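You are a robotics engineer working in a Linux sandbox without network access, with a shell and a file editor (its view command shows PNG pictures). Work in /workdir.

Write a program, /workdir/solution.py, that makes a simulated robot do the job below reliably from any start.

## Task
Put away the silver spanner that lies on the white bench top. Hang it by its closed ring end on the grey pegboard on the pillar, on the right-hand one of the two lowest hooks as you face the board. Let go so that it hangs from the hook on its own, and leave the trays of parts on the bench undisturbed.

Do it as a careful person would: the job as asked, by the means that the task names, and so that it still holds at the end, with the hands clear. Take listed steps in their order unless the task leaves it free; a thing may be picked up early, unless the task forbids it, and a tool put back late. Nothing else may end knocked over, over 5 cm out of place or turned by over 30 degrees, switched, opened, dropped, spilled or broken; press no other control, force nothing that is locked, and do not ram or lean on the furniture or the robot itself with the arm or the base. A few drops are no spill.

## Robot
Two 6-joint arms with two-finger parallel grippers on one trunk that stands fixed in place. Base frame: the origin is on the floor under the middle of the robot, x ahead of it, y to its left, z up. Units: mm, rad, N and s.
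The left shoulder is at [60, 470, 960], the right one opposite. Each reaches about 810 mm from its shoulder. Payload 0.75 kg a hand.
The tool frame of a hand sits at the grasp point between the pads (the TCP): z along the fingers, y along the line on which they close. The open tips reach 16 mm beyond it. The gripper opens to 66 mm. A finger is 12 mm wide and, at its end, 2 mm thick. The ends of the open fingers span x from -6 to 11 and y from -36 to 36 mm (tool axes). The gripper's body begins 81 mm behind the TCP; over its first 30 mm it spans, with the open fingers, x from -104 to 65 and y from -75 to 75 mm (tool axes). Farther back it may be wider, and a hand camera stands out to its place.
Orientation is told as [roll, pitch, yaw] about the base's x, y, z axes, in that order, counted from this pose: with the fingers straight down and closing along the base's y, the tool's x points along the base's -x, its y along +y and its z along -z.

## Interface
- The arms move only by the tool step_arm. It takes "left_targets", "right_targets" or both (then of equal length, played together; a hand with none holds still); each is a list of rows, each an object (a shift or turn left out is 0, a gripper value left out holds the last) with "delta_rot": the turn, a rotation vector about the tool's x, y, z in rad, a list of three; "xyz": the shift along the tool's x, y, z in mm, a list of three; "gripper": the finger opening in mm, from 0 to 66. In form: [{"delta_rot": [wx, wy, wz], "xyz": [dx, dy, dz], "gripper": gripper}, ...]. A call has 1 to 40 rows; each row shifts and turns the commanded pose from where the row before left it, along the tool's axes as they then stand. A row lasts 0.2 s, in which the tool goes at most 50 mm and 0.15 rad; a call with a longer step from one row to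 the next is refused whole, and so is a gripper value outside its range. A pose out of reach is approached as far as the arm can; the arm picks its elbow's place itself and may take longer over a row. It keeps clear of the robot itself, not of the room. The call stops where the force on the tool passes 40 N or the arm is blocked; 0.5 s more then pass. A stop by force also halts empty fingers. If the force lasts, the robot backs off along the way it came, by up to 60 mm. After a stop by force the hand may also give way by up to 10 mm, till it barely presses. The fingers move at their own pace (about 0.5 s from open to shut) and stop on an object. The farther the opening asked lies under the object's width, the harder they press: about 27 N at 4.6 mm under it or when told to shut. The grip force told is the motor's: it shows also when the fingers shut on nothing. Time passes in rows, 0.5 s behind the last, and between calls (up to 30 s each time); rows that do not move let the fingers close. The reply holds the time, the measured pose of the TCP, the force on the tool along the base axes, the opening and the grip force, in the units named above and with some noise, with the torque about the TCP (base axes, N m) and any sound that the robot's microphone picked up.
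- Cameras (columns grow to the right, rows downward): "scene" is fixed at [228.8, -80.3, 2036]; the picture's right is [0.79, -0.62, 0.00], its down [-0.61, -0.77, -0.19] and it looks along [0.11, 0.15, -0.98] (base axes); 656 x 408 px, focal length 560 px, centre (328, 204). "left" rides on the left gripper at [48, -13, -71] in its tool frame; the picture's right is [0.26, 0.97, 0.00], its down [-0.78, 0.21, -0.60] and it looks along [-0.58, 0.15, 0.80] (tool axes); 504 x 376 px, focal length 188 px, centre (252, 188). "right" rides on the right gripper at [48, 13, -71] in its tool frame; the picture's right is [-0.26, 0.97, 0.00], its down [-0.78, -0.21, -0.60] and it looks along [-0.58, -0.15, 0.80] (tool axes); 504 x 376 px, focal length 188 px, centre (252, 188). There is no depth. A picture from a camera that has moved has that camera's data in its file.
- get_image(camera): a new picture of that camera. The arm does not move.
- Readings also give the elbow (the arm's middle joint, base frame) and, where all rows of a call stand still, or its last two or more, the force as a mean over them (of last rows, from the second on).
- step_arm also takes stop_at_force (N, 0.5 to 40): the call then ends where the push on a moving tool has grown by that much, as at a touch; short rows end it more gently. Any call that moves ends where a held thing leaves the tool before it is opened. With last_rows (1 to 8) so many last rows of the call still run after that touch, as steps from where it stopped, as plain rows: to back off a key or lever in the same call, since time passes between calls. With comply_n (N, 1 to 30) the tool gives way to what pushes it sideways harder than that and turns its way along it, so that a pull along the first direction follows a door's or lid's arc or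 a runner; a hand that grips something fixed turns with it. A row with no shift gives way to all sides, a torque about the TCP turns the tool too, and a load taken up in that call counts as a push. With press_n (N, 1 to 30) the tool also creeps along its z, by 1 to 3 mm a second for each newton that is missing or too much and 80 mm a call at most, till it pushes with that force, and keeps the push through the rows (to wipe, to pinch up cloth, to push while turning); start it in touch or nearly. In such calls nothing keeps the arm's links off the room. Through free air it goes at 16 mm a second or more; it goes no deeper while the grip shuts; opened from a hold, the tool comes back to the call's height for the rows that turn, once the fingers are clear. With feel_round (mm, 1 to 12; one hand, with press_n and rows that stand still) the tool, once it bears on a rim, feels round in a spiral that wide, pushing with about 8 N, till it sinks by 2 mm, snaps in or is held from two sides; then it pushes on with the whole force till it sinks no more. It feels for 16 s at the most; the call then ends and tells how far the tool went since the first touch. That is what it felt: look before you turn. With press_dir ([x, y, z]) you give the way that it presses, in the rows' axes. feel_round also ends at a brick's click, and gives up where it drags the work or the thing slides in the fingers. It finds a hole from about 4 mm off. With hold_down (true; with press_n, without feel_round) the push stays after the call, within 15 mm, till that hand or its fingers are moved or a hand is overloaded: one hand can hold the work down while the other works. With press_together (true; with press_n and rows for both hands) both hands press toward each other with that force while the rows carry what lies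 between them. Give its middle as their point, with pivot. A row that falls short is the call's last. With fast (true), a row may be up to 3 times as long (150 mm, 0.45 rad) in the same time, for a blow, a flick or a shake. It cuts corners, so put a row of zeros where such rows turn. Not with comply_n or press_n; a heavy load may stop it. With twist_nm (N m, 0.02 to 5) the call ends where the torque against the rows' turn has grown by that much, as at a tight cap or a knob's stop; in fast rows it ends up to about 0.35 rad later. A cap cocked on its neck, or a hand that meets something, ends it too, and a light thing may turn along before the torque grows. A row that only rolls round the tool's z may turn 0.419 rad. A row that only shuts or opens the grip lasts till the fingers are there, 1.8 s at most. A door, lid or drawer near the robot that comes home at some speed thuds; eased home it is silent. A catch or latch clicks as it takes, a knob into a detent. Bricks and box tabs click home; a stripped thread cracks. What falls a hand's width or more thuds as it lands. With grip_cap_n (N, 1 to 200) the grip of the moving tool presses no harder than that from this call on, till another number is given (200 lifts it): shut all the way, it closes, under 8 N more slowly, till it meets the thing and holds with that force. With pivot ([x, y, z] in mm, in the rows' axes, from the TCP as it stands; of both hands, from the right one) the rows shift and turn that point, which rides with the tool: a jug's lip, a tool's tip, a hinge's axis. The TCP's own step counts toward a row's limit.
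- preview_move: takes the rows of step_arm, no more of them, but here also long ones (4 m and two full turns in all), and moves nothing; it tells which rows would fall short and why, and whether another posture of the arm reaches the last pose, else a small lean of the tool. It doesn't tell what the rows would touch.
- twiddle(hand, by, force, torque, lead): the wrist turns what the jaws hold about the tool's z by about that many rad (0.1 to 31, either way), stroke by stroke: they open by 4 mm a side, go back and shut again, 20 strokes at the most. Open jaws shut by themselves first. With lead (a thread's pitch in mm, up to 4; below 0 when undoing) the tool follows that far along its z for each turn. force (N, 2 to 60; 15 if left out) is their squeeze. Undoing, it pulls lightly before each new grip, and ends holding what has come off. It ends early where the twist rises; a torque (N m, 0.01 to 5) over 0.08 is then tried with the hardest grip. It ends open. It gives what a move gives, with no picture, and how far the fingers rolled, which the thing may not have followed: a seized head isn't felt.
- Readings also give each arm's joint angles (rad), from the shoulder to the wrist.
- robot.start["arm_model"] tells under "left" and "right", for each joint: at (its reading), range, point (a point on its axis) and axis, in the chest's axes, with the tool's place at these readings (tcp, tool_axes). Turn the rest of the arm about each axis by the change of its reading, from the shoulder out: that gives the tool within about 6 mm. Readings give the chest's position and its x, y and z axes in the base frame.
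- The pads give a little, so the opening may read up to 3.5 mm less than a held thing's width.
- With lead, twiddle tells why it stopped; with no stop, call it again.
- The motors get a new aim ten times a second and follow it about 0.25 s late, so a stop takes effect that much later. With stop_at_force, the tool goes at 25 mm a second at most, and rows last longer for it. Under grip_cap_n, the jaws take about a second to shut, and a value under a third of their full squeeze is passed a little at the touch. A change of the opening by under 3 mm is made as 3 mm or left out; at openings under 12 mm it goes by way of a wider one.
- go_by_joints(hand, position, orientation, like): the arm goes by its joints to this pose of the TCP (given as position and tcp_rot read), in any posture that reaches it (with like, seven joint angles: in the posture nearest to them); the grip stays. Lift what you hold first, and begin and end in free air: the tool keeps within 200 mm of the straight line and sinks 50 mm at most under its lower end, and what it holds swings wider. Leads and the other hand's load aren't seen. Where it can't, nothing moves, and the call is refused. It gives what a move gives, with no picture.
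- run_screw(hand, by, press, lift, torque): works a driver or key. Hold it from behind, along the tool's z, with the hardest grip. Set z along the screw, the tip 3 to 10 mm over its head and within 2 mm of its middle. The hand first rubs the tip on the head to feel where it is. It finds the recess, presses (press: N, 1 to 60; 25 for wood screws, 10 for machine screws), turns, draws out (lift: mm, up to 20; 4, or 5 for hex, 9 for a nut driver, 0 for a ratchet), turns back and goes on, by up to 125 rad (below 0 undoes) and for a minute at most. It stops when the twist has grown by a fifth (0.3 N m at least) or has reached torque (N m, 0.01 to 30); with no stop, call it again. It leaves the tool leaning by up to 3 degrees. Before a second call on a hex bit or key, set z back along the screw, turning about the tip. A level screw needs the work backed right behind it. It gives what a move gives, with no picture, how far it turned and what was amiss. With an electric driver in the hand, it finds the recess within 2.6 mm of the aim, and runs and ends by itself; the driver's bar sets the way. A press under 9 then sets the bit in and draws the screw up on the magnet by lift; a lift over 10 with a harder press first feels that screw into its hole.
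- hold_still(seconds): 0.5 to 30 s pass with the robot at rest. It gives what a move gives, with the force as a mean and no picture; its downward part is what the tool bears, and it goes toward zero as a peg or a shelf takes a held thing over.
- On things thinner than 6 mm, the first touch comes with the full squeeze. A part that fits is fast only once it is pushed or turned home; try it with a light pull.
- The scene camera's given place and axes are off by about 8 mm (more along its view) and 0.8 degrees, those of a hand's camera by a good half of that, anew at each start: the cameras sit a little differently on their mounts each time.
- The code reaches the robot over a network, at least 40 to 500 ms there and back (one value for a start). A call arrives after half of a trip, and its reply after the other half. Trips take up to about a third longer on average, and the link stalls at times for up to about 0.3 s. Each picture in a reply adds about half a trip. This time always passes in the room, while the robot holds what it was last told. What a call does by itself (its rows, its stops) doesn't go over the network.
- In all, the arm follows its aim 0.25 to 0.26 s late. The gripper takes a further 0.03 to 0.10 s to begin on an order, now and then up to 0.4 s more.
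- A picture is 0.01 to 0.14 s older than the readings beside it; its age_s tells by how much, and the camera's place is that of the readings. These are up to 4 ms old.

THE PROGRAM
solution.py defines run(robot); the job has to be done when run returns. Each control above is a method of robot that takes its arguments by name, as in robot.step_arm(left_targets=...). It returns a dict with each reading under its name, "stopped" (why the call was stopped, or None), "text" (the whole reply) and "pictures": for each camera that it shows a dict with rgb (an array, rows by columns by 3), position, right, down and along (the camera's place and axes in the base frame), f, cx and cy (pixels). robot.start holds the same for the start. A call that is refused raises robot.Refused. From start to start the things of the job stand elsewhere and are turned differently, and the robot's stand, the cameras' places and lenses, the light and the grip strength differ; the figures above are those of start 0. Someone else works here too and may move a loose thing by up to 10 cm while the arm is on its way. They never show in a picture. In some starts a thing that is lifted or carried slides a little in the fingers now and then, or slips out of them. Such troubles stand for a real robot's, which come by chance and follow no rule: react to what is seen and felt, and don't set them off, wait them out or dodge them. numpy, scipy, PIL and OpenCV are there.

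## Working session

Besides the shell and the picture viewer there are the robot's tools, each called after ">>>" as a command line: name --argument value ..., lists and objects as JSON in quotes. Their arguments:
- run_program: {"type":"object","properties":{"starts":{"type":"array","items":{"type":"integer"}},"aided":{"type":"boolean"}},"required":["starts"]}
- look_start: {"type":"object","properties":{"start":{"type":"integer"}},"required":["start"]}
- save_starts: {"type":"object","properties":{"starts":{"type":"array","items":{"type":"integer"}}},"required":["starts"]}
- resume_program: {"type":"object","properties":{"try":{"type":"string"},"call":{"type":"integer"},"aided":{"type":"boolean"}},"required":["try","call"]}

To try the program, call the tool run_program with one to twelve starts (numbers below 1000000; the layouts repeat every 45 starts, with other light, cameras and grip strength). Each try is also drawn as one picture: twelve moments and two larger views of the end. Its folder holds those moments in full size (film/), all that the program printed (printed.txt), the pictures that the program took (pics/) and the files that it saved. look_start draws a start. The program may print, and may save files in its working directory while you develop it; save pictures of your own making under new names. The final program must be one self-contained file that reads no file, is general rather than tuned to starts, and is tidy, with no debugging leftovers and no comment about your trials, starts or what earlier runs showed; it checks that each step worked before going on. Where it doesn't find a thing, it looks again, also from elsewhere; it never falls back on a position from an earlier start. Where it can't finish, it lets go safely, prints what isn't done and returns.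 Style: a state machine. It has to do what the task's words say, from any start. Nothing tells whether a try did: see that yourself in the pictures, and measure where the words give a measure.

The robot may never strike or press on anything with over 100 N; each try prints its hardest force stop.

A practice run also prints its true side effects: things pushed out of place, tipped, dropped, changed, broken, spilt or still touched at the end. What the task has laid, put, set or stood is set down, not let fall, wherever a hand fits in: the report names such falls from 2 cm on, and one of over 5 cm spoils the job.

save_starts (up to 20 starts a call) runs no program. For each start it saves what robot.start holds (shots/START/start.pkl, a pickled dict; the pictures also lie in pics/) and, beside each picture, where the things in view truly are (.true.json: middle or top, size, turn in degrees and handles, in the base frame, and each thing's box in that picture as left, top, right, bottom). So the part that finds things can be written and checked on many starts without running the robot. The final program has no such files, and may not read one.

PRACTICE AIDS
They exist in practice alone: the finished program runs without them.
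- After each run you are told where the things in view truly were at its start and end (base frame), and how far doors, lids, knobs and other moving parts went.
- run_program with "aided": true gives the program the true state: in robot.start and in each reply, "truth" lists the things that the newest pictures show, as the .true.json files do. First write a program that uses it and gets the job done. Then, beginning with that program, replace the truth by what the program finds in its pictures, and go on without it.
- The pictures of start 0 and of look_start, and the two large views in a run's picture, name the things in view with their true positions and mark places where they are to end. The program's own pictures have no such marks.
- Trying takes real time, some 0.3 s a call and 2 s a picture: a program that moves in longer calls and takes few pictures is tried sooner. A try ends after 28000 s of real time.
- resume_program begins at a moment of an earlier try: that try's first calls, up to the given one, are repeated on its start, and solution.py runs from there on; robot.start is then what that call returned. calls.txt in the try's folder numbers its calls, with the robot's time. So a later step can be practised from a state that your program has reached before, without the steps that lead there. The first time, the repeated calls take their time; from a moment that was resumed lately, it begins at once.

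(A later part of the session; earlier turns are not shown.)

```bash
cd /workdir && ls -la . src dev runs | head -100 && cat src/p0_head.py src/p1_vision.py src/p2_spanner.py
```

```text
.:
total 92
drwxr-xr-x  9 agent agent  4096 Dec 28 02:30 .
drwxr-xr-x 22 root  root   4096 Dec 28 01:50 ..
-rw-r--r--  1 agent agent    36 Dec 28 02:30 .gitignore
drwxr-xr-x  2 agent agent  4096 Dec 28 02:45 dev
drwxr-xr-x  2 agent agent  4096 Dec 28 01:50 pics
drwxr-xr-x 17 agent agent  4096 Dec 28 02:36 runs
drwxr-xr-x 32 agent agent  4096 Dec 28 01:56 shots
-rw-r--r--  1 agent agent 38244 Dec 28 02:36 solution.py
drwxr-xr-x  2 agent agent  4096 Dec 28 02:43 src
drwxr-xr-x  3 agent agent  4096 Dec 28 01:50 start0
-rw-r--r--  1 agent agent   701 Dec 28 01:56 tools_a.py
-rw-r--r--  1 agent agent   774 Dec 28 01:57 tools_b.py
-rw-r--r--  1 agent agent   641 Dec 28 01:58 tools_c.py
drwxr-xr-x  2 agent agent  4096 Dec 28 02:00 v

dev:
total 4708
drwxr-xr-x 2 agent agent    4096 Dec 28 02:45 .
drwxr-xr-x 9 agent agent    4096 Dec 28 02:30 ..
-rw-r--r-- 1 agent agent     740 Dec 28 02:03 an1.py
-rw-r--r-- 1 agent agent    1566 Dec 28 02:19 an2.py
-rw-r--r-- 1 agent agent    4151 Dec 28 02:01 base.py
-rw-r--r-- 1 agent agent    1648 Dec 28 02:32 devlog.py
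-rw-r--r-- 1 agent agent    1814 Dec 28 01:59 ex1.py
-rw-r--r-- 1 agent agent    1459 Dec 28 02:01 ex2.py
-rw-r--r-- 1 agent agent    2899 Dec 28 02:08 ex3.py
-rw-r--r-- 1 agent agent    5129 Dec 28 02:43 ex4.py
-rw-r--r-- 1 agent agent    1151 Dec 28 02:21 fing0.py
-rw-r--r-- 1 agent agent   57958 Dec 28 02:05 grid0.pkl
-rw-r--r-- 1 agent agent    3611 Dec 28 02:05 grid0.py
-rw-r--r-- 1 agent agent    1448 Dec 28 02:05 hook0.py
-rw-r--r-- 1 agent agent    1107 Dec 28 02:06 hook1.py
-rw-r--r-- 1 agent agent 4588102 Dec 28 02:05 hookviews.pkl
-rw-r--r-- 1 agent agent     580 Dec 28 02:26 lay.py
-rw-r--r-- 1 agent agent    1650 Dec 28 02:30 lib.py
-rwxr-xr-x 1 agent agent     140 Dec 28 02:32 mk.sh
-rw-r--r-- 1 agent agent     841 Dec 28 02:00 mont.py
-rw-r--r-- 1 agent agent    1593 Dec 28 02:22 mounts.pkl
-rw-r--r-- 1 agent agent    6759 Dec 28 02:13 old_arm.py
-rw-r--r-- 1 agent agent    8569 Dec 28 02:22 old_vision.py
-rw-r--r-- 1 agent agent     350 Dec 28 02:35 pics.py
-rw-r--r-- 1 agent agent     336 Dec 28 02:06 reach.py
-rw-r--r-- 1 agent agent     816 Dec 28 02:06 sp0.py
-rw-r--r-- 1 agent agent     280 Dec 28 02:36 t1.py
-rw-r--r-- 1 agent agent     654 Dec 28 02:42 t2.py
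-rw-r--r-- 1 agent agent     909 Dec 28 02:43 t3.py
-rw-r--r-- 1 agent agent    1093 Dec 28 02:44 t4.py
-rw-r--r-- 1 agent agent    1176 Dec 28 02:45 t5.py
-rw-r--r-- 1 agent agent     527 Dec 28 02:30 t_b.py
-rw-r--r-- 1 agent agent     937 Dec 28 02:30 t_h.py
-rw-r--r-- 1 agent agent    1286 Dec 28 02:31 t_ho.py
-rw-r--r-- 1 agent agent     516 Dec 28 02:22 t_mount.py
-rw-r--r-- 1 agent agent    1771 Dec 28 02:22 t_mount2.py
-rw-r--r-- 1 agent agent    1709 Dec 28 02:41 t_ring.py
-rw-r--r-- 1 agent agent     423 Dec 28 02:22 t_sp.py

runs:
total 68
drwxr-xr-x 17 agent agent 4096 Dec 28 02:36 .
drwxr-xr-x  9 agent agent 4096 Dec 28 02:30 ..
drwxr-xr-x  3 agent agent 4096 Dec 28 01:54 002_start1
drwxr-xr-x  4 agent agent 4096 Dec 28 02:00 004_start0
drwxr-xr-x  4 agent agent 4096 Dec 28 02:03 005_start1
drwxr-xr-x  4 agent agent 4096 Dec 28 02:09 006_start28
drwxr-xr-x  4 agent agent 4096 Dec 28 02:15 007_start28
drwxr-xr-x  4 agent agent 4096 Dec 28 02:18 008_start0
drwxr-xr-x  4 agent agent 4096 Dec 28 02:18 008_start11
drwxr-xr-x  4 agent agent 4096 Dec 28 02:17 008_start16
drwxr-xr-x  4 agent agent 4096 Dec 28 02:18 008_start19
drwxr-xr-x  4 agent agent 4096 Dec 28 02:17 008_start2
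drwxr-xr-x  4 agent agent 4096 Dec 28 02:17 008_start8
drwxr-xr-x  4 agent agent 4096 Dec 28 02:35 009_start0
drwxr-xr-x  4 agent agent 4096 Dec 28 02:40 010_start11
drwxr-xr-x  4 agent agent 4096 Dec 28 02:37 010_start16
drwxr-xr-x  4 agent agent 4096 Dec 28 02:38 010_start4

src:
total 56
drwxr-xr-x 2 agent agent 4096 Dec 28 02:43 .
drwxr-xr-x 9 agent agent 4096 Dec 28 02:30 ..
-rw-r--r-- 1 agent agent 2466 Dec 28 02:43 p0_head.py
-rw-r--r-- 1 agent agent 4919 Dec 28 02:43 p1_vision.py
-rw-r--r-- 1 agent agent 6731 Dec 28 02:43 p2_spanner.py
-rw-r--r-- 1 agent agent 5186 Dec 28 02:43 p3_board.py
-rw-r--r-- 1 agent agent 9354 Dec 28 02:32 p4_arm.py
-rw-r--r-- 1 agent agent 5817 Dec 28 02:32 p5_room.py
"""Hang the spanner from the bench on the lower right hook of the pegboard.

The right hand picks the spanner up and passes it to the left hand, which holds it so that its
camera looks through the ring. The board's holes tell that camera where the hook is.
Units: mm, rad, N. Rotation matrices hold a frame's axes as columns.
"""
import itertools
from collections import namedtuple

import cv2
import numpy as np
from scipy import ndimage
from scipy.linalg import block_diag
from scipy.optimize import least_squares, minimize
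from scipy.spatial import cKDTree
from scipy.spatial.transform import Rotation

X, Y, Z = np.eye(3)
DEG = np.pi / 180


# ---------------------------------------------------------------- geometry

def norm(v):
    return float(np.linalg.norm(v))


def unit(v):
    return np.asarray(v, float) / norm(v)


def turn(vector):
    return cv2.Rodrigues(np.asarray(vector, float))[0]


def turn_vector(R):
    return Rotation.from_matrix(R).as_rotvec()


def frame(z, x):
    """Axes with this z, and x as near to the given one as may be."""
    z = unit(z)
    x = unit(x - z * np.dot(x, z))
    return np.column_stack([x, np.cross(z, x), z])


class Pose:
    """A place and axes; `a @ b` chains poses, `a @ points` carries points."""

    def __init__(self, p, R=np.eye(3)):
        self.p, self.R = np.array(p, float), np.array(R, float)

    def __matmul__(self, other):
        if isinstance(other, Pose):
            return Pose(self.p + self.R @ other.p, self.R @ other.R)
        return self.p + np.asarray(other, float) @ self.R.T

    def inverse(self):
        return Pose(-self.R.T @ self.p, self.R.T)

    def shifted(self, by):
        return Pose(self.p + by, self.R)

    def toward(self, other, share):
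        w = turn_vector(self.R.T @ other.R)
        return Pose(self.p + share * (other.p - self.p), self.R @ turn(share * w))

    def angle_to(self, other):
        return norm(turn_vector(self.R.T @ other.R))

    def gap(self, other, lever):
        """Shift and turn from another pose to this one, the turn as a way at the end of a lever."""
        return np.r_[self.p - other.p, lever * turn_vector(self.R @ other.R.T)]

    def nudged(self, by, lever):
        """Shifted and turned along its own axes, the turn given as a way at the end of a lever."""
        return self @ Pose(by[:3], turn(by[3:] / lever))


def from_rpy(rpy):
    return Rotation.from_euler("xyz", rpy).as_matrix() @ np.diag([-1.0, 1.0, -1.0])


# ---------------------------------------------------------------- pictures and outlines

def camera_of(picture):
    axes = np.column_stack([picture["right"], picture["down"], picture["along"]])
    return Pose(picture["position"], Rotation.from_matrix(axes).as_matrix())


class View:
    """A picture with the pose of its camera (axes: right, down, along)."""

    def __init__(self, picture, camera=None):
        self.rgb = picture["rgb"]
        self.f, self.centre = picture["f"], np.array([picture["cx"], picture["cy"]])
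        self.camera = camera or camera_of(picture)
        self.fields = {}

    def pixels(self, points, camera=None):
        camera = camera or self.camera
        local = (points - camera.p) @ camera.R
        return self.centre + self.f * local[..., :2] / np.maximum(local[..., 2:], 1.0)

    def rays(self, pixels, camera=None):
        local = (pixels - self.centre) / self.f
        return np.column_stack([local, np.ones(len(local))]) @ (camera or self.camera).R.T

    def shows(self, points, margin=3):
        at = self.pixels(points)
        return np.all((at > margin) & (at < 2 * self.centre - margin), axis=-1)

    def brightness(self, points, camera=None):
        at = np.moveaxis(self.pixels(points, camera) - 0.5, -1, 0)[::-1]
        return ndimage.map_coordinates(self.rgb.mean(axis=2) + 5, at, order=1, mode="nearest")

    def flattened(self, plane, u, v):
        """The picture as it lies on a plane, sampled at these x and y of the plane."""
        points = plane @ np.stack([*np.meshgrid(u, v), np.zeros((len(v), len(u)))], axis=-1)
        at = (self.pixels(points) - 0.5).astype(np.float32)
        image = cv2.remap(self.rgb, at[..., 0], at[..., 1], cv2.INTER_CUBIC, borderMode=cv2.BORDER_REPLICATE)
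        return image, self.shows(points)

    def match(self, outline, blur, camera=None):
        """For each piece of an outline, how well the picture has an edge along it (-1 to 1)."""
        if blur not in self.fields:
            self.fields[blur] = edge_field(self.rgb, blur)
        a, b = self.pixels(outline[0], camera), self.pixels(outline[1], camera)
        at = np.moveaxis((a + b) / 2 - 0.5, -1, 0)[::-1]
        c, s = (ndimage.map_coordinates(part, at, order=1) for part in self.fields[blur])
        twice = 2 * np.arctan2(b[..., 1] - a[..., 1], b[..., 0] - a[..., 0])
        return -(c * np.cos(twice) + s * np.sin(twice))


def edge_field(rgb, blur):
    """Direction of the edges, as cosine and sine of twice the gradient's angle.

    Scaled by the contrast round about, since chrome may be lighter or darker than its background.
    """
    image = cv2.GaussianBlur(np.sqrt(rgb.astype(np.float32) + 10), (0, 0), 0.6)
    gx, gy = cv2.Scharr(image, -1, 1, 0) / 32, cv2.Scharr(image, -1, 0, 1) / 32
    xx, yy, xy = (cv2.GaussianBlur((a * b).mean(axis=2), (0, 0), blur) for a, b in ((gx, gx), (gy, gy), (gx, gy)))
    scale = 0.5 * (xx + yy) + 0.5 * cv2.GaussianBlur(xx + yy, (0, 0), 2.5 * blur + 1) + 0.004
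    return 0.75 * (xx - yy) / scale, 1.5 * xy / scale


def pieces(*lines, step=2.0):
    """Cut polylines into short pieces: an array of their starts and one of their ends."""
    starts, ends = [], []
    for line in map(np.array, lines):
        way = np.r_[0, np.cumsum(np.linalg.norm(np.diff(line, axis=0), axis=1))]
        even = np.linspace(0, way[-1], max(2, round(way[-1] / step) + 1))
        points = np.column_stack([np.interp(even, way, part) for part in line.T])
        starts.append(points[:-1])
        ends.append(points[1:])
    return np.array([np.vstack(starts), np.vstack(ends)])


def arc(x, radius, begin=0, end=360):
    angle = np.linspace(begin, end, 73) * DEG
    return np.column_stack([x + radius * np.cos(angle), radius * np.sin(angle), 0 * angle])


def climb(score, start, steps):
    """The nearest maximum of a score, and its value."""
    simplex = np.vstack([start, start + np.diag(steps)])
    best = minimize(lambda x: -score(x), start, method="Nelder-Mead",
                    options={"initial_simplex": simplex, "xatol": 0.03, "fatol": 1e-4, "maxfev": 90 * len(start)})
    return best.x, -best.fun


# The ends of the open fingers as the hand's camera sees them, in the tool frame.
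FINGER_END = np.array([[-11.4, 35.7, -18], [-0.35, 33, 16.6], [9.4, 33.3, 16.6], [13.8, 45.3, -7]])
FINGER_EDGES = pieces(FINGER_END, FINGER_END * [1, -1, 1], step=1.5)


def true_mount(view, mount):
    """Where a hand's camera sits in the tool frame, by where it sees the open fingers."""
    def score(shift, blur):
        return view.match(FINGER_EDGES, blur, mount.shifted(shift)).mean()

    shift = max(map(np.array, itertools.product(range(-12, 13, 2), range(-12, 13, 2), (-6.0, 0.0, 6.0))),
                key=lambda shift: score(shift, 2.0))
    for blur in (2.0, 0.8):
        shift, _ = climb(lambda shift: score(shift, blur), shift, np.full(3, blur))
    return mount.shifted(shift)


# ---------------------------------------------------------------- the spanner

# Its frame: origin in the middle, x from the ring to the open end, z along the ring's bore.
RING = np.array([-76.0, 0, 0])
BORE_RADIUS, HALF_HEIGHT = 7.7, 4.4
SHAFT_SIDE = np.array([[-65, 6.9, 0], [-55, 5.9, 0], [-25, 5.7, 0], [5, 5.9, 0], [35, 6.7, 0], [47, 7.5, 0], [58, 9, 0]])
SHAFT = pieces(SHAFT_SIDE, SHAFT_SIDE * [1, -1, 1], step=3.0)
RIM, BORE = pieces(arc(RING[0], 10.8), step=1.5), pieces(arc(RING[0], BORE_RADIUS), step=1.5)
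HEAD = pieces(arc(72, 14.4, 40, 320), [[81, 6.6, 0], *arc(73, 6.6, 90, 270), [81, -6.6, 0]])
BEYOND_ENDS = pieces(*([[96 * end, side, 0], [150 * end, side, 0]] for end in (1, -1) for side in (6, -6)), step=3.0)

Fit = namedtuple("Fit", "pose score shaft ring head")


def ring_outline(eye):
    """The ring's edges that show from a place in the spanner's frame."""
    face = np.sign(eye[2]) * HALF_HEIGHT * Z
    rim, bore = (RIM - face).mean(axis=0), (BORE - face).mean(axis=0)
    outside = np.sum((eye - rim) * (rim - RING) * [1, 1, 0], axis=1) > 0
    mouth = bore + (eye - bore) * 2 * HALF_HEIGHT / (abs(eye[2]) + HALF_HEIGHT)
    inside = np.linalg.norm(mouth - face - RING, axis=1) < BORE_RADIUS
    return np.concatenate([RIM + face, BORE + face, RIM[:, outside] - face, BORE[:, inside] - face], axis=1)


def spanner_outline(view, pose):
    """The spanner's edges that a view shows, and for each of shaft, ring and head their weights."""
    eye = pose.inverse() @ view.camera.p
    parts = [SHAFT, ring_outline(eye), HEAD + 2 * np.sign(eye[2]) * Z]
    outline = np.concatenate(parts, axis=1)
    weights = block_diag(*(np.full(part.shape[1], 1 / part.shape[1]) for part in parts))
    return outline, weights * view.shows(pose @ outline[0], margin=5)


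def fit_spanner(view, guess, depth, tilts, trust=(1, 1, 1)):
    """Refine a pose. It may stray by about `depth` along the line of sight and `tilts` about its x and y."""
    axes = frame(guess.p - view.camera.p, guess.R[:, 0])

    def pose(x):
        return Pose(guess.p + axes @ (x[:3] * [1, 1, 3]), guess.R @ turn(x[3:] / [20, 40, 70]))

    def score(x):
        stray = (3 * x[2] / depth) ** 2 + np.sum((x[3:5] / [20, 40] / tilts) ** 2)
        return view.match(pose(x) @ outline, blur) @ shares - 0.006 * stray

    x = np.zeros(6)
    for blur in (2.4, 1.3, 0.8):
        outline, weights = spanner_outline(view, pose(x))
        shares = trust @ weights / max(np.sum(trust @ weights), 0.5)
        x, _ = climb(score, x, np.full(6, 0.8 * blur))
    matches = view.match(pose(x) @ outline, blur)
    return Fit(pose(x), matches @ shares, *(weights @ matches / np.maximum(weights.sum(axis=1), 0.5)))


def lying_guesses(view, middle, span, grain, count):
    """The level poses within `span` of a point, and as high, that look most like the spanner."""
    axis = np.arange(-span - 90, span + 90, grain)
    image, shown = view.flattened(Pose(middle + 2 * Z), axis, axis)
    field = [part * shown for part in edge_field(image, 1.0)]
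    parts = [SHAFT, RIM, BORE, HEAD, BEYOND_ENDS]
    outline = np.concatenate(parts, axis=1)
    weights = np.concatenate([np.full(part.shape[1], share / part.shape[1])
                              for part, share in zip(parts, (0.4, 0.15, 0.15, 0.3, -0.3))])
    half = int(152 / grain) + 1
    best, best_heading = np.full(shown.shape, -1.0), np.zeros(shown.shape)
    for heading in np.arange(0, 360, 2.5) * DEG:
        a, b = (outline @ turn(Z * heading).T)[..., :2]
        column, row = np.round((a + b) / 2 / grain + half).astype(int).T
        twice = 2 * np.arctan2(*(b - a).T[::-1])
        score = np.zeros(shown.shape)
        for part, sign in zip(field, (np.cos(twice), np.sin(twice))):
            kernel = np.zeros((2 * half + 1, 2 * half + 1), np.float32)
            np.add.at(kernel, (row, column), -sign * weights)
            score += cv2.filter2D(part, -1, kernel, borderType=cv2.BORDER_CONSTANT)
        best_heading[score > best] = heading
        best = np.maximum(best, score)
    within = np.abs(axis) <= span
    rows, columns = np.nonzero((best == ndimage.maximum_filter(best, int(30 / grain))) & within & within[:, None])
    return [Pose(middle + [axis[columns[i]], axis[rows[i]], 0], turn(Z * best_heading[rows[i], columns[i]]))
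            for i in np.argsort(-best[rows, columns])[:count]]


def fit_lying(view, guess):
    """Refine the pose of a spanner that lies flat."""
    fit = fit_spanner(view, guess, 6, (2 * DEG, 1.5 * DEG))
    return fit._replace(pose=Pose(fit.pose.p, frame(Z, fit.pose.R[:, 0])))


def find_lying(view, middle, span, grain, count):
    """Fits of the spanner lying round about a point, the best first.

    All its parts have to show, and the ground should be alike on both its sides, unlike at an edge.
    """
    def judged(fit):
        left, right = (view.brightness(fit.pose @ (np.outer(range(-55, 50, 5), X) + side * Y)) for side in (14, -14))
        alike = np.mean(np.abs(np.log(left / right)) < 0.4)
        return fit._replace(score=(2 * fit.score + min(fit.shaft, fit.ring, fit.head)) / 3 * (0.6 + 0.4 * alike))

    fits = [max((judged(fit_lying(view, guess @ Pose([0, 0, 0], turn(Z * end)))) for end in (0, np.pi)),
                key=lambda fit: fit.score) for guess in lying_guesses(view, middle, span, grain, count)]
    return sorted(fits, key=lambda fit: -fit.score)


def find_held(view, guess, span, trust=(1, 1, 1)):
    """Fit the spanner in the air: first its ring, within `span` of the guess, and from that the rest."""
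    ring = guess @ RING
    distance = norm(ring - view.camera.p)
    across = np.arange(-span, span + 0.1, distance / 110)
    along = np.arange(-span, span + 0.1, distance / 22)
    grid = np.stack(np.meshgrid(across, across, along, indexing="ij"), axis=-1)
    grid[..., :2] *= 1 + grid[..., 2:] / distance
    shifts = grid @ frame(ring - view.camera.p, guess.R[:, 0]).T
    face = (guess @ ring_outline(guess.inverse() @ view.camera.p))[:, :RIM.shape[1] + BORE.shape[1]:2]
    scores = np.array([view.match(face[:, None, None] + layer[:, :, None], 1.3).mean(axis=-1) for layer in shifts])
    peaks = scores == ndimage.maximum_filter(scores, 5)
    fits = []
    for shift in shifts[peaks][np.argsort(-scores[peaks])[:3]]:
        outline, weights = spanner_outline(view, guess.shifted(shift))
        poses = [Pose(ring + shift, guess.R @ turn([0, pitch * DEG, yaw * DEG])) @ Pose(-RING)
                 for pitch in range(-30, 31, 3) for yaw in range(-8, 9)]
        pose = max(poses, key=lambda pose: view.match(pose @ outline, 1.3) @ (trust @ weights))
        fits.append(fit_spanner(view, pose, 15, (5 * DEG, 15 * DEG), trust))
    return max(fits, key=lambda fit: fit.score)
```

```bash
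cd /workdir && cat src/p3_board.py src/p4_arm.py
```

```text
# ---------------------------------------------------------------- the pegboard

# Its frame has the base's axes and lies in its face, at the hole in its lower right corner.
PITCH = 25.0


def dark_spots(rgb):
    """Pixels at the middles of small dark spots."""
    grey = np.log(cv2.cvtColor(rgb, cv2.COLOR_RGB2GRAY).astype(np.float32) + 8)
    strength = 0
    for size in (1.2, 2.0, 3.2):
        soft = cv2.GaussianBlur(grey, (0, 0), size)
        xx, yy, xy = (cv2.Sobel(soft, -1, i, j) / 4 for i, j in ((2, 0), (0, 2), (1, 1)))
        strength = np.maximum(strength, size ** 2 * np.sqrt(np.maximum(xx * yy - xy ** 2, 0)) * (xx > 0))
    s = cv2.GaussianBlur(strength, (0, 0), 1.0)
    v, u = np.add(np.nonzero(((s == ndimage.maximum_filter(s, 7)) & (s > 0.05))[3:-3, 3:-3]), 3)

    def peak(before, after):
        return (after - before) / (2 * (2 * s[v, u] - after - before) + 1e-9)

    return np.column_stack([u + peak(s[v, u - 1], s[v, u + 1]), v + peak(s[v - 1, u], s[v + 1, u])]) + 0.5


def match_holes(view, spots, camera, slack, reach=np.inf):
    """The spots that lie within `slack` mm of a hole, among other such spots, and those holes."""
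    rays = view.rays(spots, camera)
    hits = camera.p - rays * camera.p[0] / np.maximum(rays[:, :1], 0.05)
    holes = np.round(hits / PITCH) * PITCH
    near = (np.linalg.norm(hits - holes, axis=1) < slack) & (np.linalg.norm(holes, axis=1) < reach)
    spots, holes = spots[near], holes[near]
    company = cKDTree(np.unique(holes, axis=0)).query_ball_point(holes, 1.5 * PITCH, return_length=True) >= 4
    return spots[company], holes[company]


def fit_holes(view, spots, guess, stages):
    """The camera's pose before the board and the holes that it sees, or None if they are too few."""
    camera = guess
    for slack, reach in stages:
        seen, holes = match_holes(view, spots, camera, slack, reach)
        if len(holes) < 8:
            return None

        def misses(x):
            moved = camera.nudged(x, 200)
            return np.r_[(view.pixels(holes, moved) - seen).ravel(), moved.gap(guess, 10)[3:]]

        camera = camera.nudged(least_squares(misses, np.zeros(6), loss="soft_l1", f_scale=0.5).x, 200)
    return camera, holes


def find_holes(view):
    """As fit_holes, from the camera's rough axes alone; the frame then lies at any one of the holes."""
    spots = dark_spots(view.rgb)
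    rays = view.rays(spots)
    ahead = rays[:, 0] > 0.25 * np.linalg.norm(rays, axis=1)
    spots, slopes = spots[ahead], rays[ahead] / rays[ahead, :1]
    if len(spots) < 30:
        return None
    tree = cKDTree(slopes)
    step = np.median(tree.query(slopes, 5)[0][:, 1:], axis=1)
    square = np.array(list(itertools.product([0], (-1, 0, 1), (-1, 0, 1))))
    uneven = tree.query(slopes[:, None] + step[:, None, None] * square)[0].max(axis=1) / step
    stages = [(7, 40), (6, 60), (5, 90), (4, 140), (4, 220), (3, 400), (3, 600)]
    fits = [fit_holes(view, spots, Pose(-slopes[i] * PITCH / step[i], view.camera.R), stages)
            for i in np.argsort(uneven)[:4]]
    return max((fit for fit in fits if fit and len(fit[1]) >= 40), key=lambda fit: len(fit[1]), default=None)


def on_plain_ground(view, camera, holes):
    """Those of the holes that have an even surface all round, unlike spots at the board's edge."""
    around = holes[:, None] + np.array(list(itertools.product([0], (-7, 7), (-7, 7))))
    grey = view.brightness(around, camera)
    return holes[grey.max(axis=1) < 1.3 * grey.min(axis=1)]


def hole_range(holes):
    """Lowest and highest y and z of the columns and rows that have several holes."""
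    holes = np.unique(holes, axis=0)
    filled = [[line for line in set(part) if np.sum(part == line) >= 4] or [0.0] for part in holes.T]
    return np.array([min(lines) for lines in filled]), np.array([max(lines) for lines in filled])


# A hook's wire from the hole that holds it: down the board, out along the rod, and up the tip.
HOOK = np.array([[-4.0, 0, 0], [-5, 0, -20], [-82, 0, -15], [-92, 0, 3]])
HOOK_AXIS = pieces(HOOK[:2], HOOK[1:3], HOOK[2:], step=3.0)
WIRE_RADIUS = 2.5


def hook_score(views, root, blur=0.8):
    """How well the sides of a hook's wire show, with its root at this pose."""
    axis = root @ HOOK_AXIS
    total = weight = 0
    for view in views:
        sight = axis[0] - view.camera.p
        across = np.cross(axis[1] - axis[0], sight)
        length = np.linalg.norm(across, axis=1)
        seen = length / np.sum(sight ** 2, axis=1) * view.shows(axis[0])
        for side in (WIRE_RADIUS, -WIRE_RADIUS):
            total += view.match(axis + side * across / length[:, None], blur) @ seen
            weight += seen.sum()
    return total / (weight + 0.02)


def find_hook(views, holes):
    """The root of the rightmost hook in the lowest row of hooks, or None."""
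    _, (_, width, height) = hole_range(holes)
    roots = np.array(list(itertools.product([0], np.arange(0, width + 1, PITCH), np.arange(0, height + 1, PITCH))))
    scores = np.array([hook_score(views, Pose(root)) for root in roots])
    hooks = roots[scores > max(0.25, 0.55 * scores.max())]
    return min(hooks, key=lambda root: (root[2], root[1]), default=None)


# ---------------------------------------------------------------- the arms

class Trouble(Exception):
    """A step did not work out."""


# Balls (x, y, z, radius) that cover a hand, in its tool frame.
HAND_BALLS = np.array([[4, 28, 5, 12], [4, -28, 5, 12], [0, 38, -40, 25], [0, -38, -40, 25], [0, 50, -95, 28],
                       [0, -50, -95, 28], [50, 0, -90, 28], [-72, 0, -110, 34], [0, 0, -140, 48], [0, 0, -200, 52]])


class Arm:
    """One arm: its kinematics, its camera, and moves that allow for the friction in its joints.

    Joint angles are as the motors read them; the true ones differ by `offsets`. A joint comes to
    rest a little off its command, by an amount that depends on the way it last turned. Both
    amounts are learned from the readings and taken off the following commands.
    """
    MOVING = [0, 1, 3, 4, 5, 6]

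    def __init__(self, robot, hand):
        self.robot, self.hand = robot, hand
        model = robot.start["arm_model"][hand]
        point, at = np.array(model["point"]), model["at"]
        self.side = np.sign(model["axis"][0][2])
        self.shoulder = point[1] + robot.start["chest position"]
        self.upper = turn(-Y * at[1]) @ turn(-Z * self.side * at[0]) @ (point[3] - point[1]) * [1, 0, 1]
        self.fore = norm(point[5] - point[3])
        self.reach = norm(model["tcp"] - point[5])
        self.low, self.high = np.array(model["range"])[self.MOVING].T
        self.offsets = np.zeros(6)
        self.lag_up = np.array([-4, 0, -10, -6, -5, -4]) / 1000
        self.lag_down = np.array([4, 40, 10, 6, 8, 4]) / 1000
        self.load = None
        self.read(robot.start)
        self.command, self.aim = self.chain(self.q)[1], self.q
        picture = robot.start["pictures"][hand]
        self.given_mount = self.command.inverse() @ camera_of(picture)
        self.mount = true_mount(View(picture), self.given_mount)

    def chain(self, angles):
        """The elbow's place and the tool's pose."""
        R = turn(Z * self.side * angles[0]) @ turn(Y * angles[1])
        elbow = self.shoulder + R @ self.upper
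        R = R @ turn(Y * angles[2])
        wrist = elbow + R[:, 2] * self.fore
        R = R @ turn(Z * self.side * angles[3]) @ turn(Y * angles[4]) @ turn(Z * self.side * angles[5])
        return elbow, Pose(wrist + R[:, 2] * self.reach, R)

    def forward(self, q):
        return self.chain(q + self.offsets)[1]

    @property
    def pose(self):
        return self.forward(self.q)

    def postures(self, pose):
        """All joint angles within the limits that give a pose."""
        w = pose.p - pose.R[:, 2] * self.reach - self.shoulder
        upper = norm(self.upper)
        bend = (w @ w - upper ** 2 - self.fore ** 2) / (2 * upper * self.fore)
        if abs(bend) >= 1:
            return []
        bend, crank = np.arccos(bend), np.arctan2(self.upper[0], self.upper[2])
        swing = np.arctan2(w[1], w[0])
        lift = (np.arctan2(norm(w[:2]), w[2]) - crank
                - np.arctan2(self.fore * np.sin(bend), upper + self.fore * np.cos(bend)))
        W = (turn(Z * swing) @ turn(Y * (lift + bend + crank))).T @ pose.R
        found = [np.array([self.side * swing, lift, bend + crank,
                           self.side * np.arctan2(s * W[1, 2], s * W[0, 2]),
                           s * np.arccos(np.clip(W[2, 2], -1, 1)),
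                           self.side * np.arctan2(s * W[2, 1], -s * W[2, 0])]) - self.offsets for s in (1, -1)]
        return [q for q in found if self.leeway(q) > 0.04]

    def leeway(self, q):
        """How far the nearest joint is from its limit."""
        return float(np.minimum(q - self.low, self.high - q).min())

    def strain(self, q):
        """How awkward a posture is: a stretched elbow, a straight wrist, a joint near its limit."""
        return (np.maximum(0, [(1.15 - q[2]) / 0.1, (0.4 - abs(q[4])) / 0.15, (0.4 - self.leeway(q)) / 0.15]) ** 2).sum()

    def balls(self, q):
        """Middles and radii of balls that cover the arm, its hand and what that holds."""
        elbow, tool = self.chain(q + self.offsets)
        wrist = tool.p - tool.R[:, 2] * self.reach
        middles = [(self.shoulder + elbow) / 2, *np.linspace(elbow, wrist, 5)[:4], *(tool @ HAND_BALLS[:, :3])]
        radii = [45, 55, 45, 40, 45, *HAND_BALLS[:, 3]]
        if self.load:
            middles += list(tool @ self.load @ np.outer([-76, -40, 40, 74], X))
            radii += [15] * 4
        return np.array(middles), np.array(radii)

    def angles_at(self, pose, near):
        """The joint angles behind a pose reading, which is steadier than their own readings."""
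        return least_squares(lambda q: np.r_[self.chain(q)[1].gap(pose, 200), 10 * (q - near)], near).x

    def read(self, reply):
        hand = self.hand
        pose = Pose(reply[hand + "_position"], from_rpy(reply[hand + "_tcp_rot"]))
        self.q = self.angles_at(pose, np.array(reply[hand + "_joint angles"])[self.MOVING])
        self.width = reply[hand + "_gripper_width"]
        self.force = np.array(reply[hand + "_ft_force"])

    def look(self):
        picture = self.robot.get_image(camera=self.hand)["pictures"][self.hand]
        self.q = self.angles_at(camera_of(picture) @ self.given_mount.inverse(), self.q)
        return View(picture, self.pose @ self.mount)

    def looking(self, eye, target, up):
        """The tool's pose with its camera at `eye` and the target just over the fingertips in the picture."""
        R = frame(target - eye, up) @ turn(Y * 14 * DEG)
        return Pose(eye - R @ self.mount.p, R)

    def send(self, rows):
        for first in range(0, len(rows), 40):
            try:
                reply = self.robot.step_arm(**{self.hand + "_targets": rows[first:first + 40]})
            except self.robot.Refused as why:
                raise Trouble(f"a move of the {self.hand} arm was refused: {why}")
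            self.read(reply)
            if reply["stopped"]:
                self.command, self.aim = self.chain(self.q)[1], self.q
                raise Trouble(f"the {self.hand} arm stopped: {reply['stopped']}")

    def follow(self, path, learn=True):
        """Run through a list of joint angles, one to a row."""
        rows, last, lag = [], self.q, np.clip(self.q - self.aim, self.lag_up, self.lag_down)
        way = np.zeros(6)
        for q, ahead in zip(path, path[1:] + path[-1:]):
            moves = np.abs(ahead - last) > 0.0015
            way = np.where(moves, np.sign(ahead - last), way)
            lag = np.where(moves, np.where(way > 0, self.lag_up, self.lag_down), lag)
            last = np.where(moves, q, last)
            self.aim = np.clip(q - lag, self.low + 0.01, self.high - 0.01)
            goal, begin = self.chain(self.aim)[1], self.command
            parts = int(max(norm(goal.p - begin.p) / 48, begin.angle_to(goal) / 0.145)) + 1
            for part in range(1, parts + 1):
                reached = begin.toward(goal, part / parts)
                step = self.command.inverse() @ reached
                rows.append({"xyz": step.p.tolist(), "delta_rot": turn_vector(step.R).tolist()})
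                self.command = reached
        before = self.q
        self.send(rows + [{}])
        if learn and np.abs(self.q - path[-1]).max() < 0.1:
            miss = np.clip(self.q - path[-1], -0.03, 0.03) * (way != 0)
            moved = np.abs(self.q - before) > 0.02
            self.lag_up += miss * np.where(way > 0, 1, 0.3 * moved)
            self.lag_down += miss * np.where(way < 0, 1, 0.3 * moved)
            self.lag_up = np.minimum(self.lag_up, self.lag_down)

    @staticmethod
    def eased(rows):
        """Shares of the way for a move that begins and ends gently."""
        rows = int(np.ceil(rows * 1.5)) + 1
        return (1 - np.cos(np.pi * np.arange(1, rows + 1) / rows)) / 2

    def swing(self, goal, speed=38):
        """Go to these joint angles, turning all joints together; the speed is in mm a row."""
        way = [self.forward(q) for q in np.linspace(self.q, goal, 9)]
        length = sum(max(norm(b.p - a.p), 300 * a.angle_to(b)) for a, b in zip(way, way[1:]))
        length = max(length, 200 * np.abs(goal - self.q).max())
        self.follow([self.q + (goal - self.q) * share for share in self.eased(length / speed)])

    def trace(self, poses, q):
        """Joint angles through a list of poses without a jump from q on, or None."""
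        path = [q]
        for pose in poses:
            near = [q for q in self.postures(pose) if np.abs(q - path[-1]).max() < 0.7]
            if not near:
                return None
            path += near
        return path[1:]

    def move(self, goal, speed=25, within=None, learn=True):
        """Go straight to a pose; with `within`, correct until the reading is that near to it."""
        for _ in range(4):
            here = self.pose
            length = max(norm(goal.p - here.p), 300 * here.angle_to(goal))
            path = self.trace([here.toward(goal, share) for share in self.eased(length / speed)], self.q)
            if path is None:
                raise Trouble(f"the {self.hand} arm cannot go straight to {goal.p.round()}")
            self.follow(path, learn)
            if within is None or norm(goal.p - self.pose.p) < within:
                break

    def grip(self, width):
        self.send([{"gripper": float(width)}, {}, {}])
```

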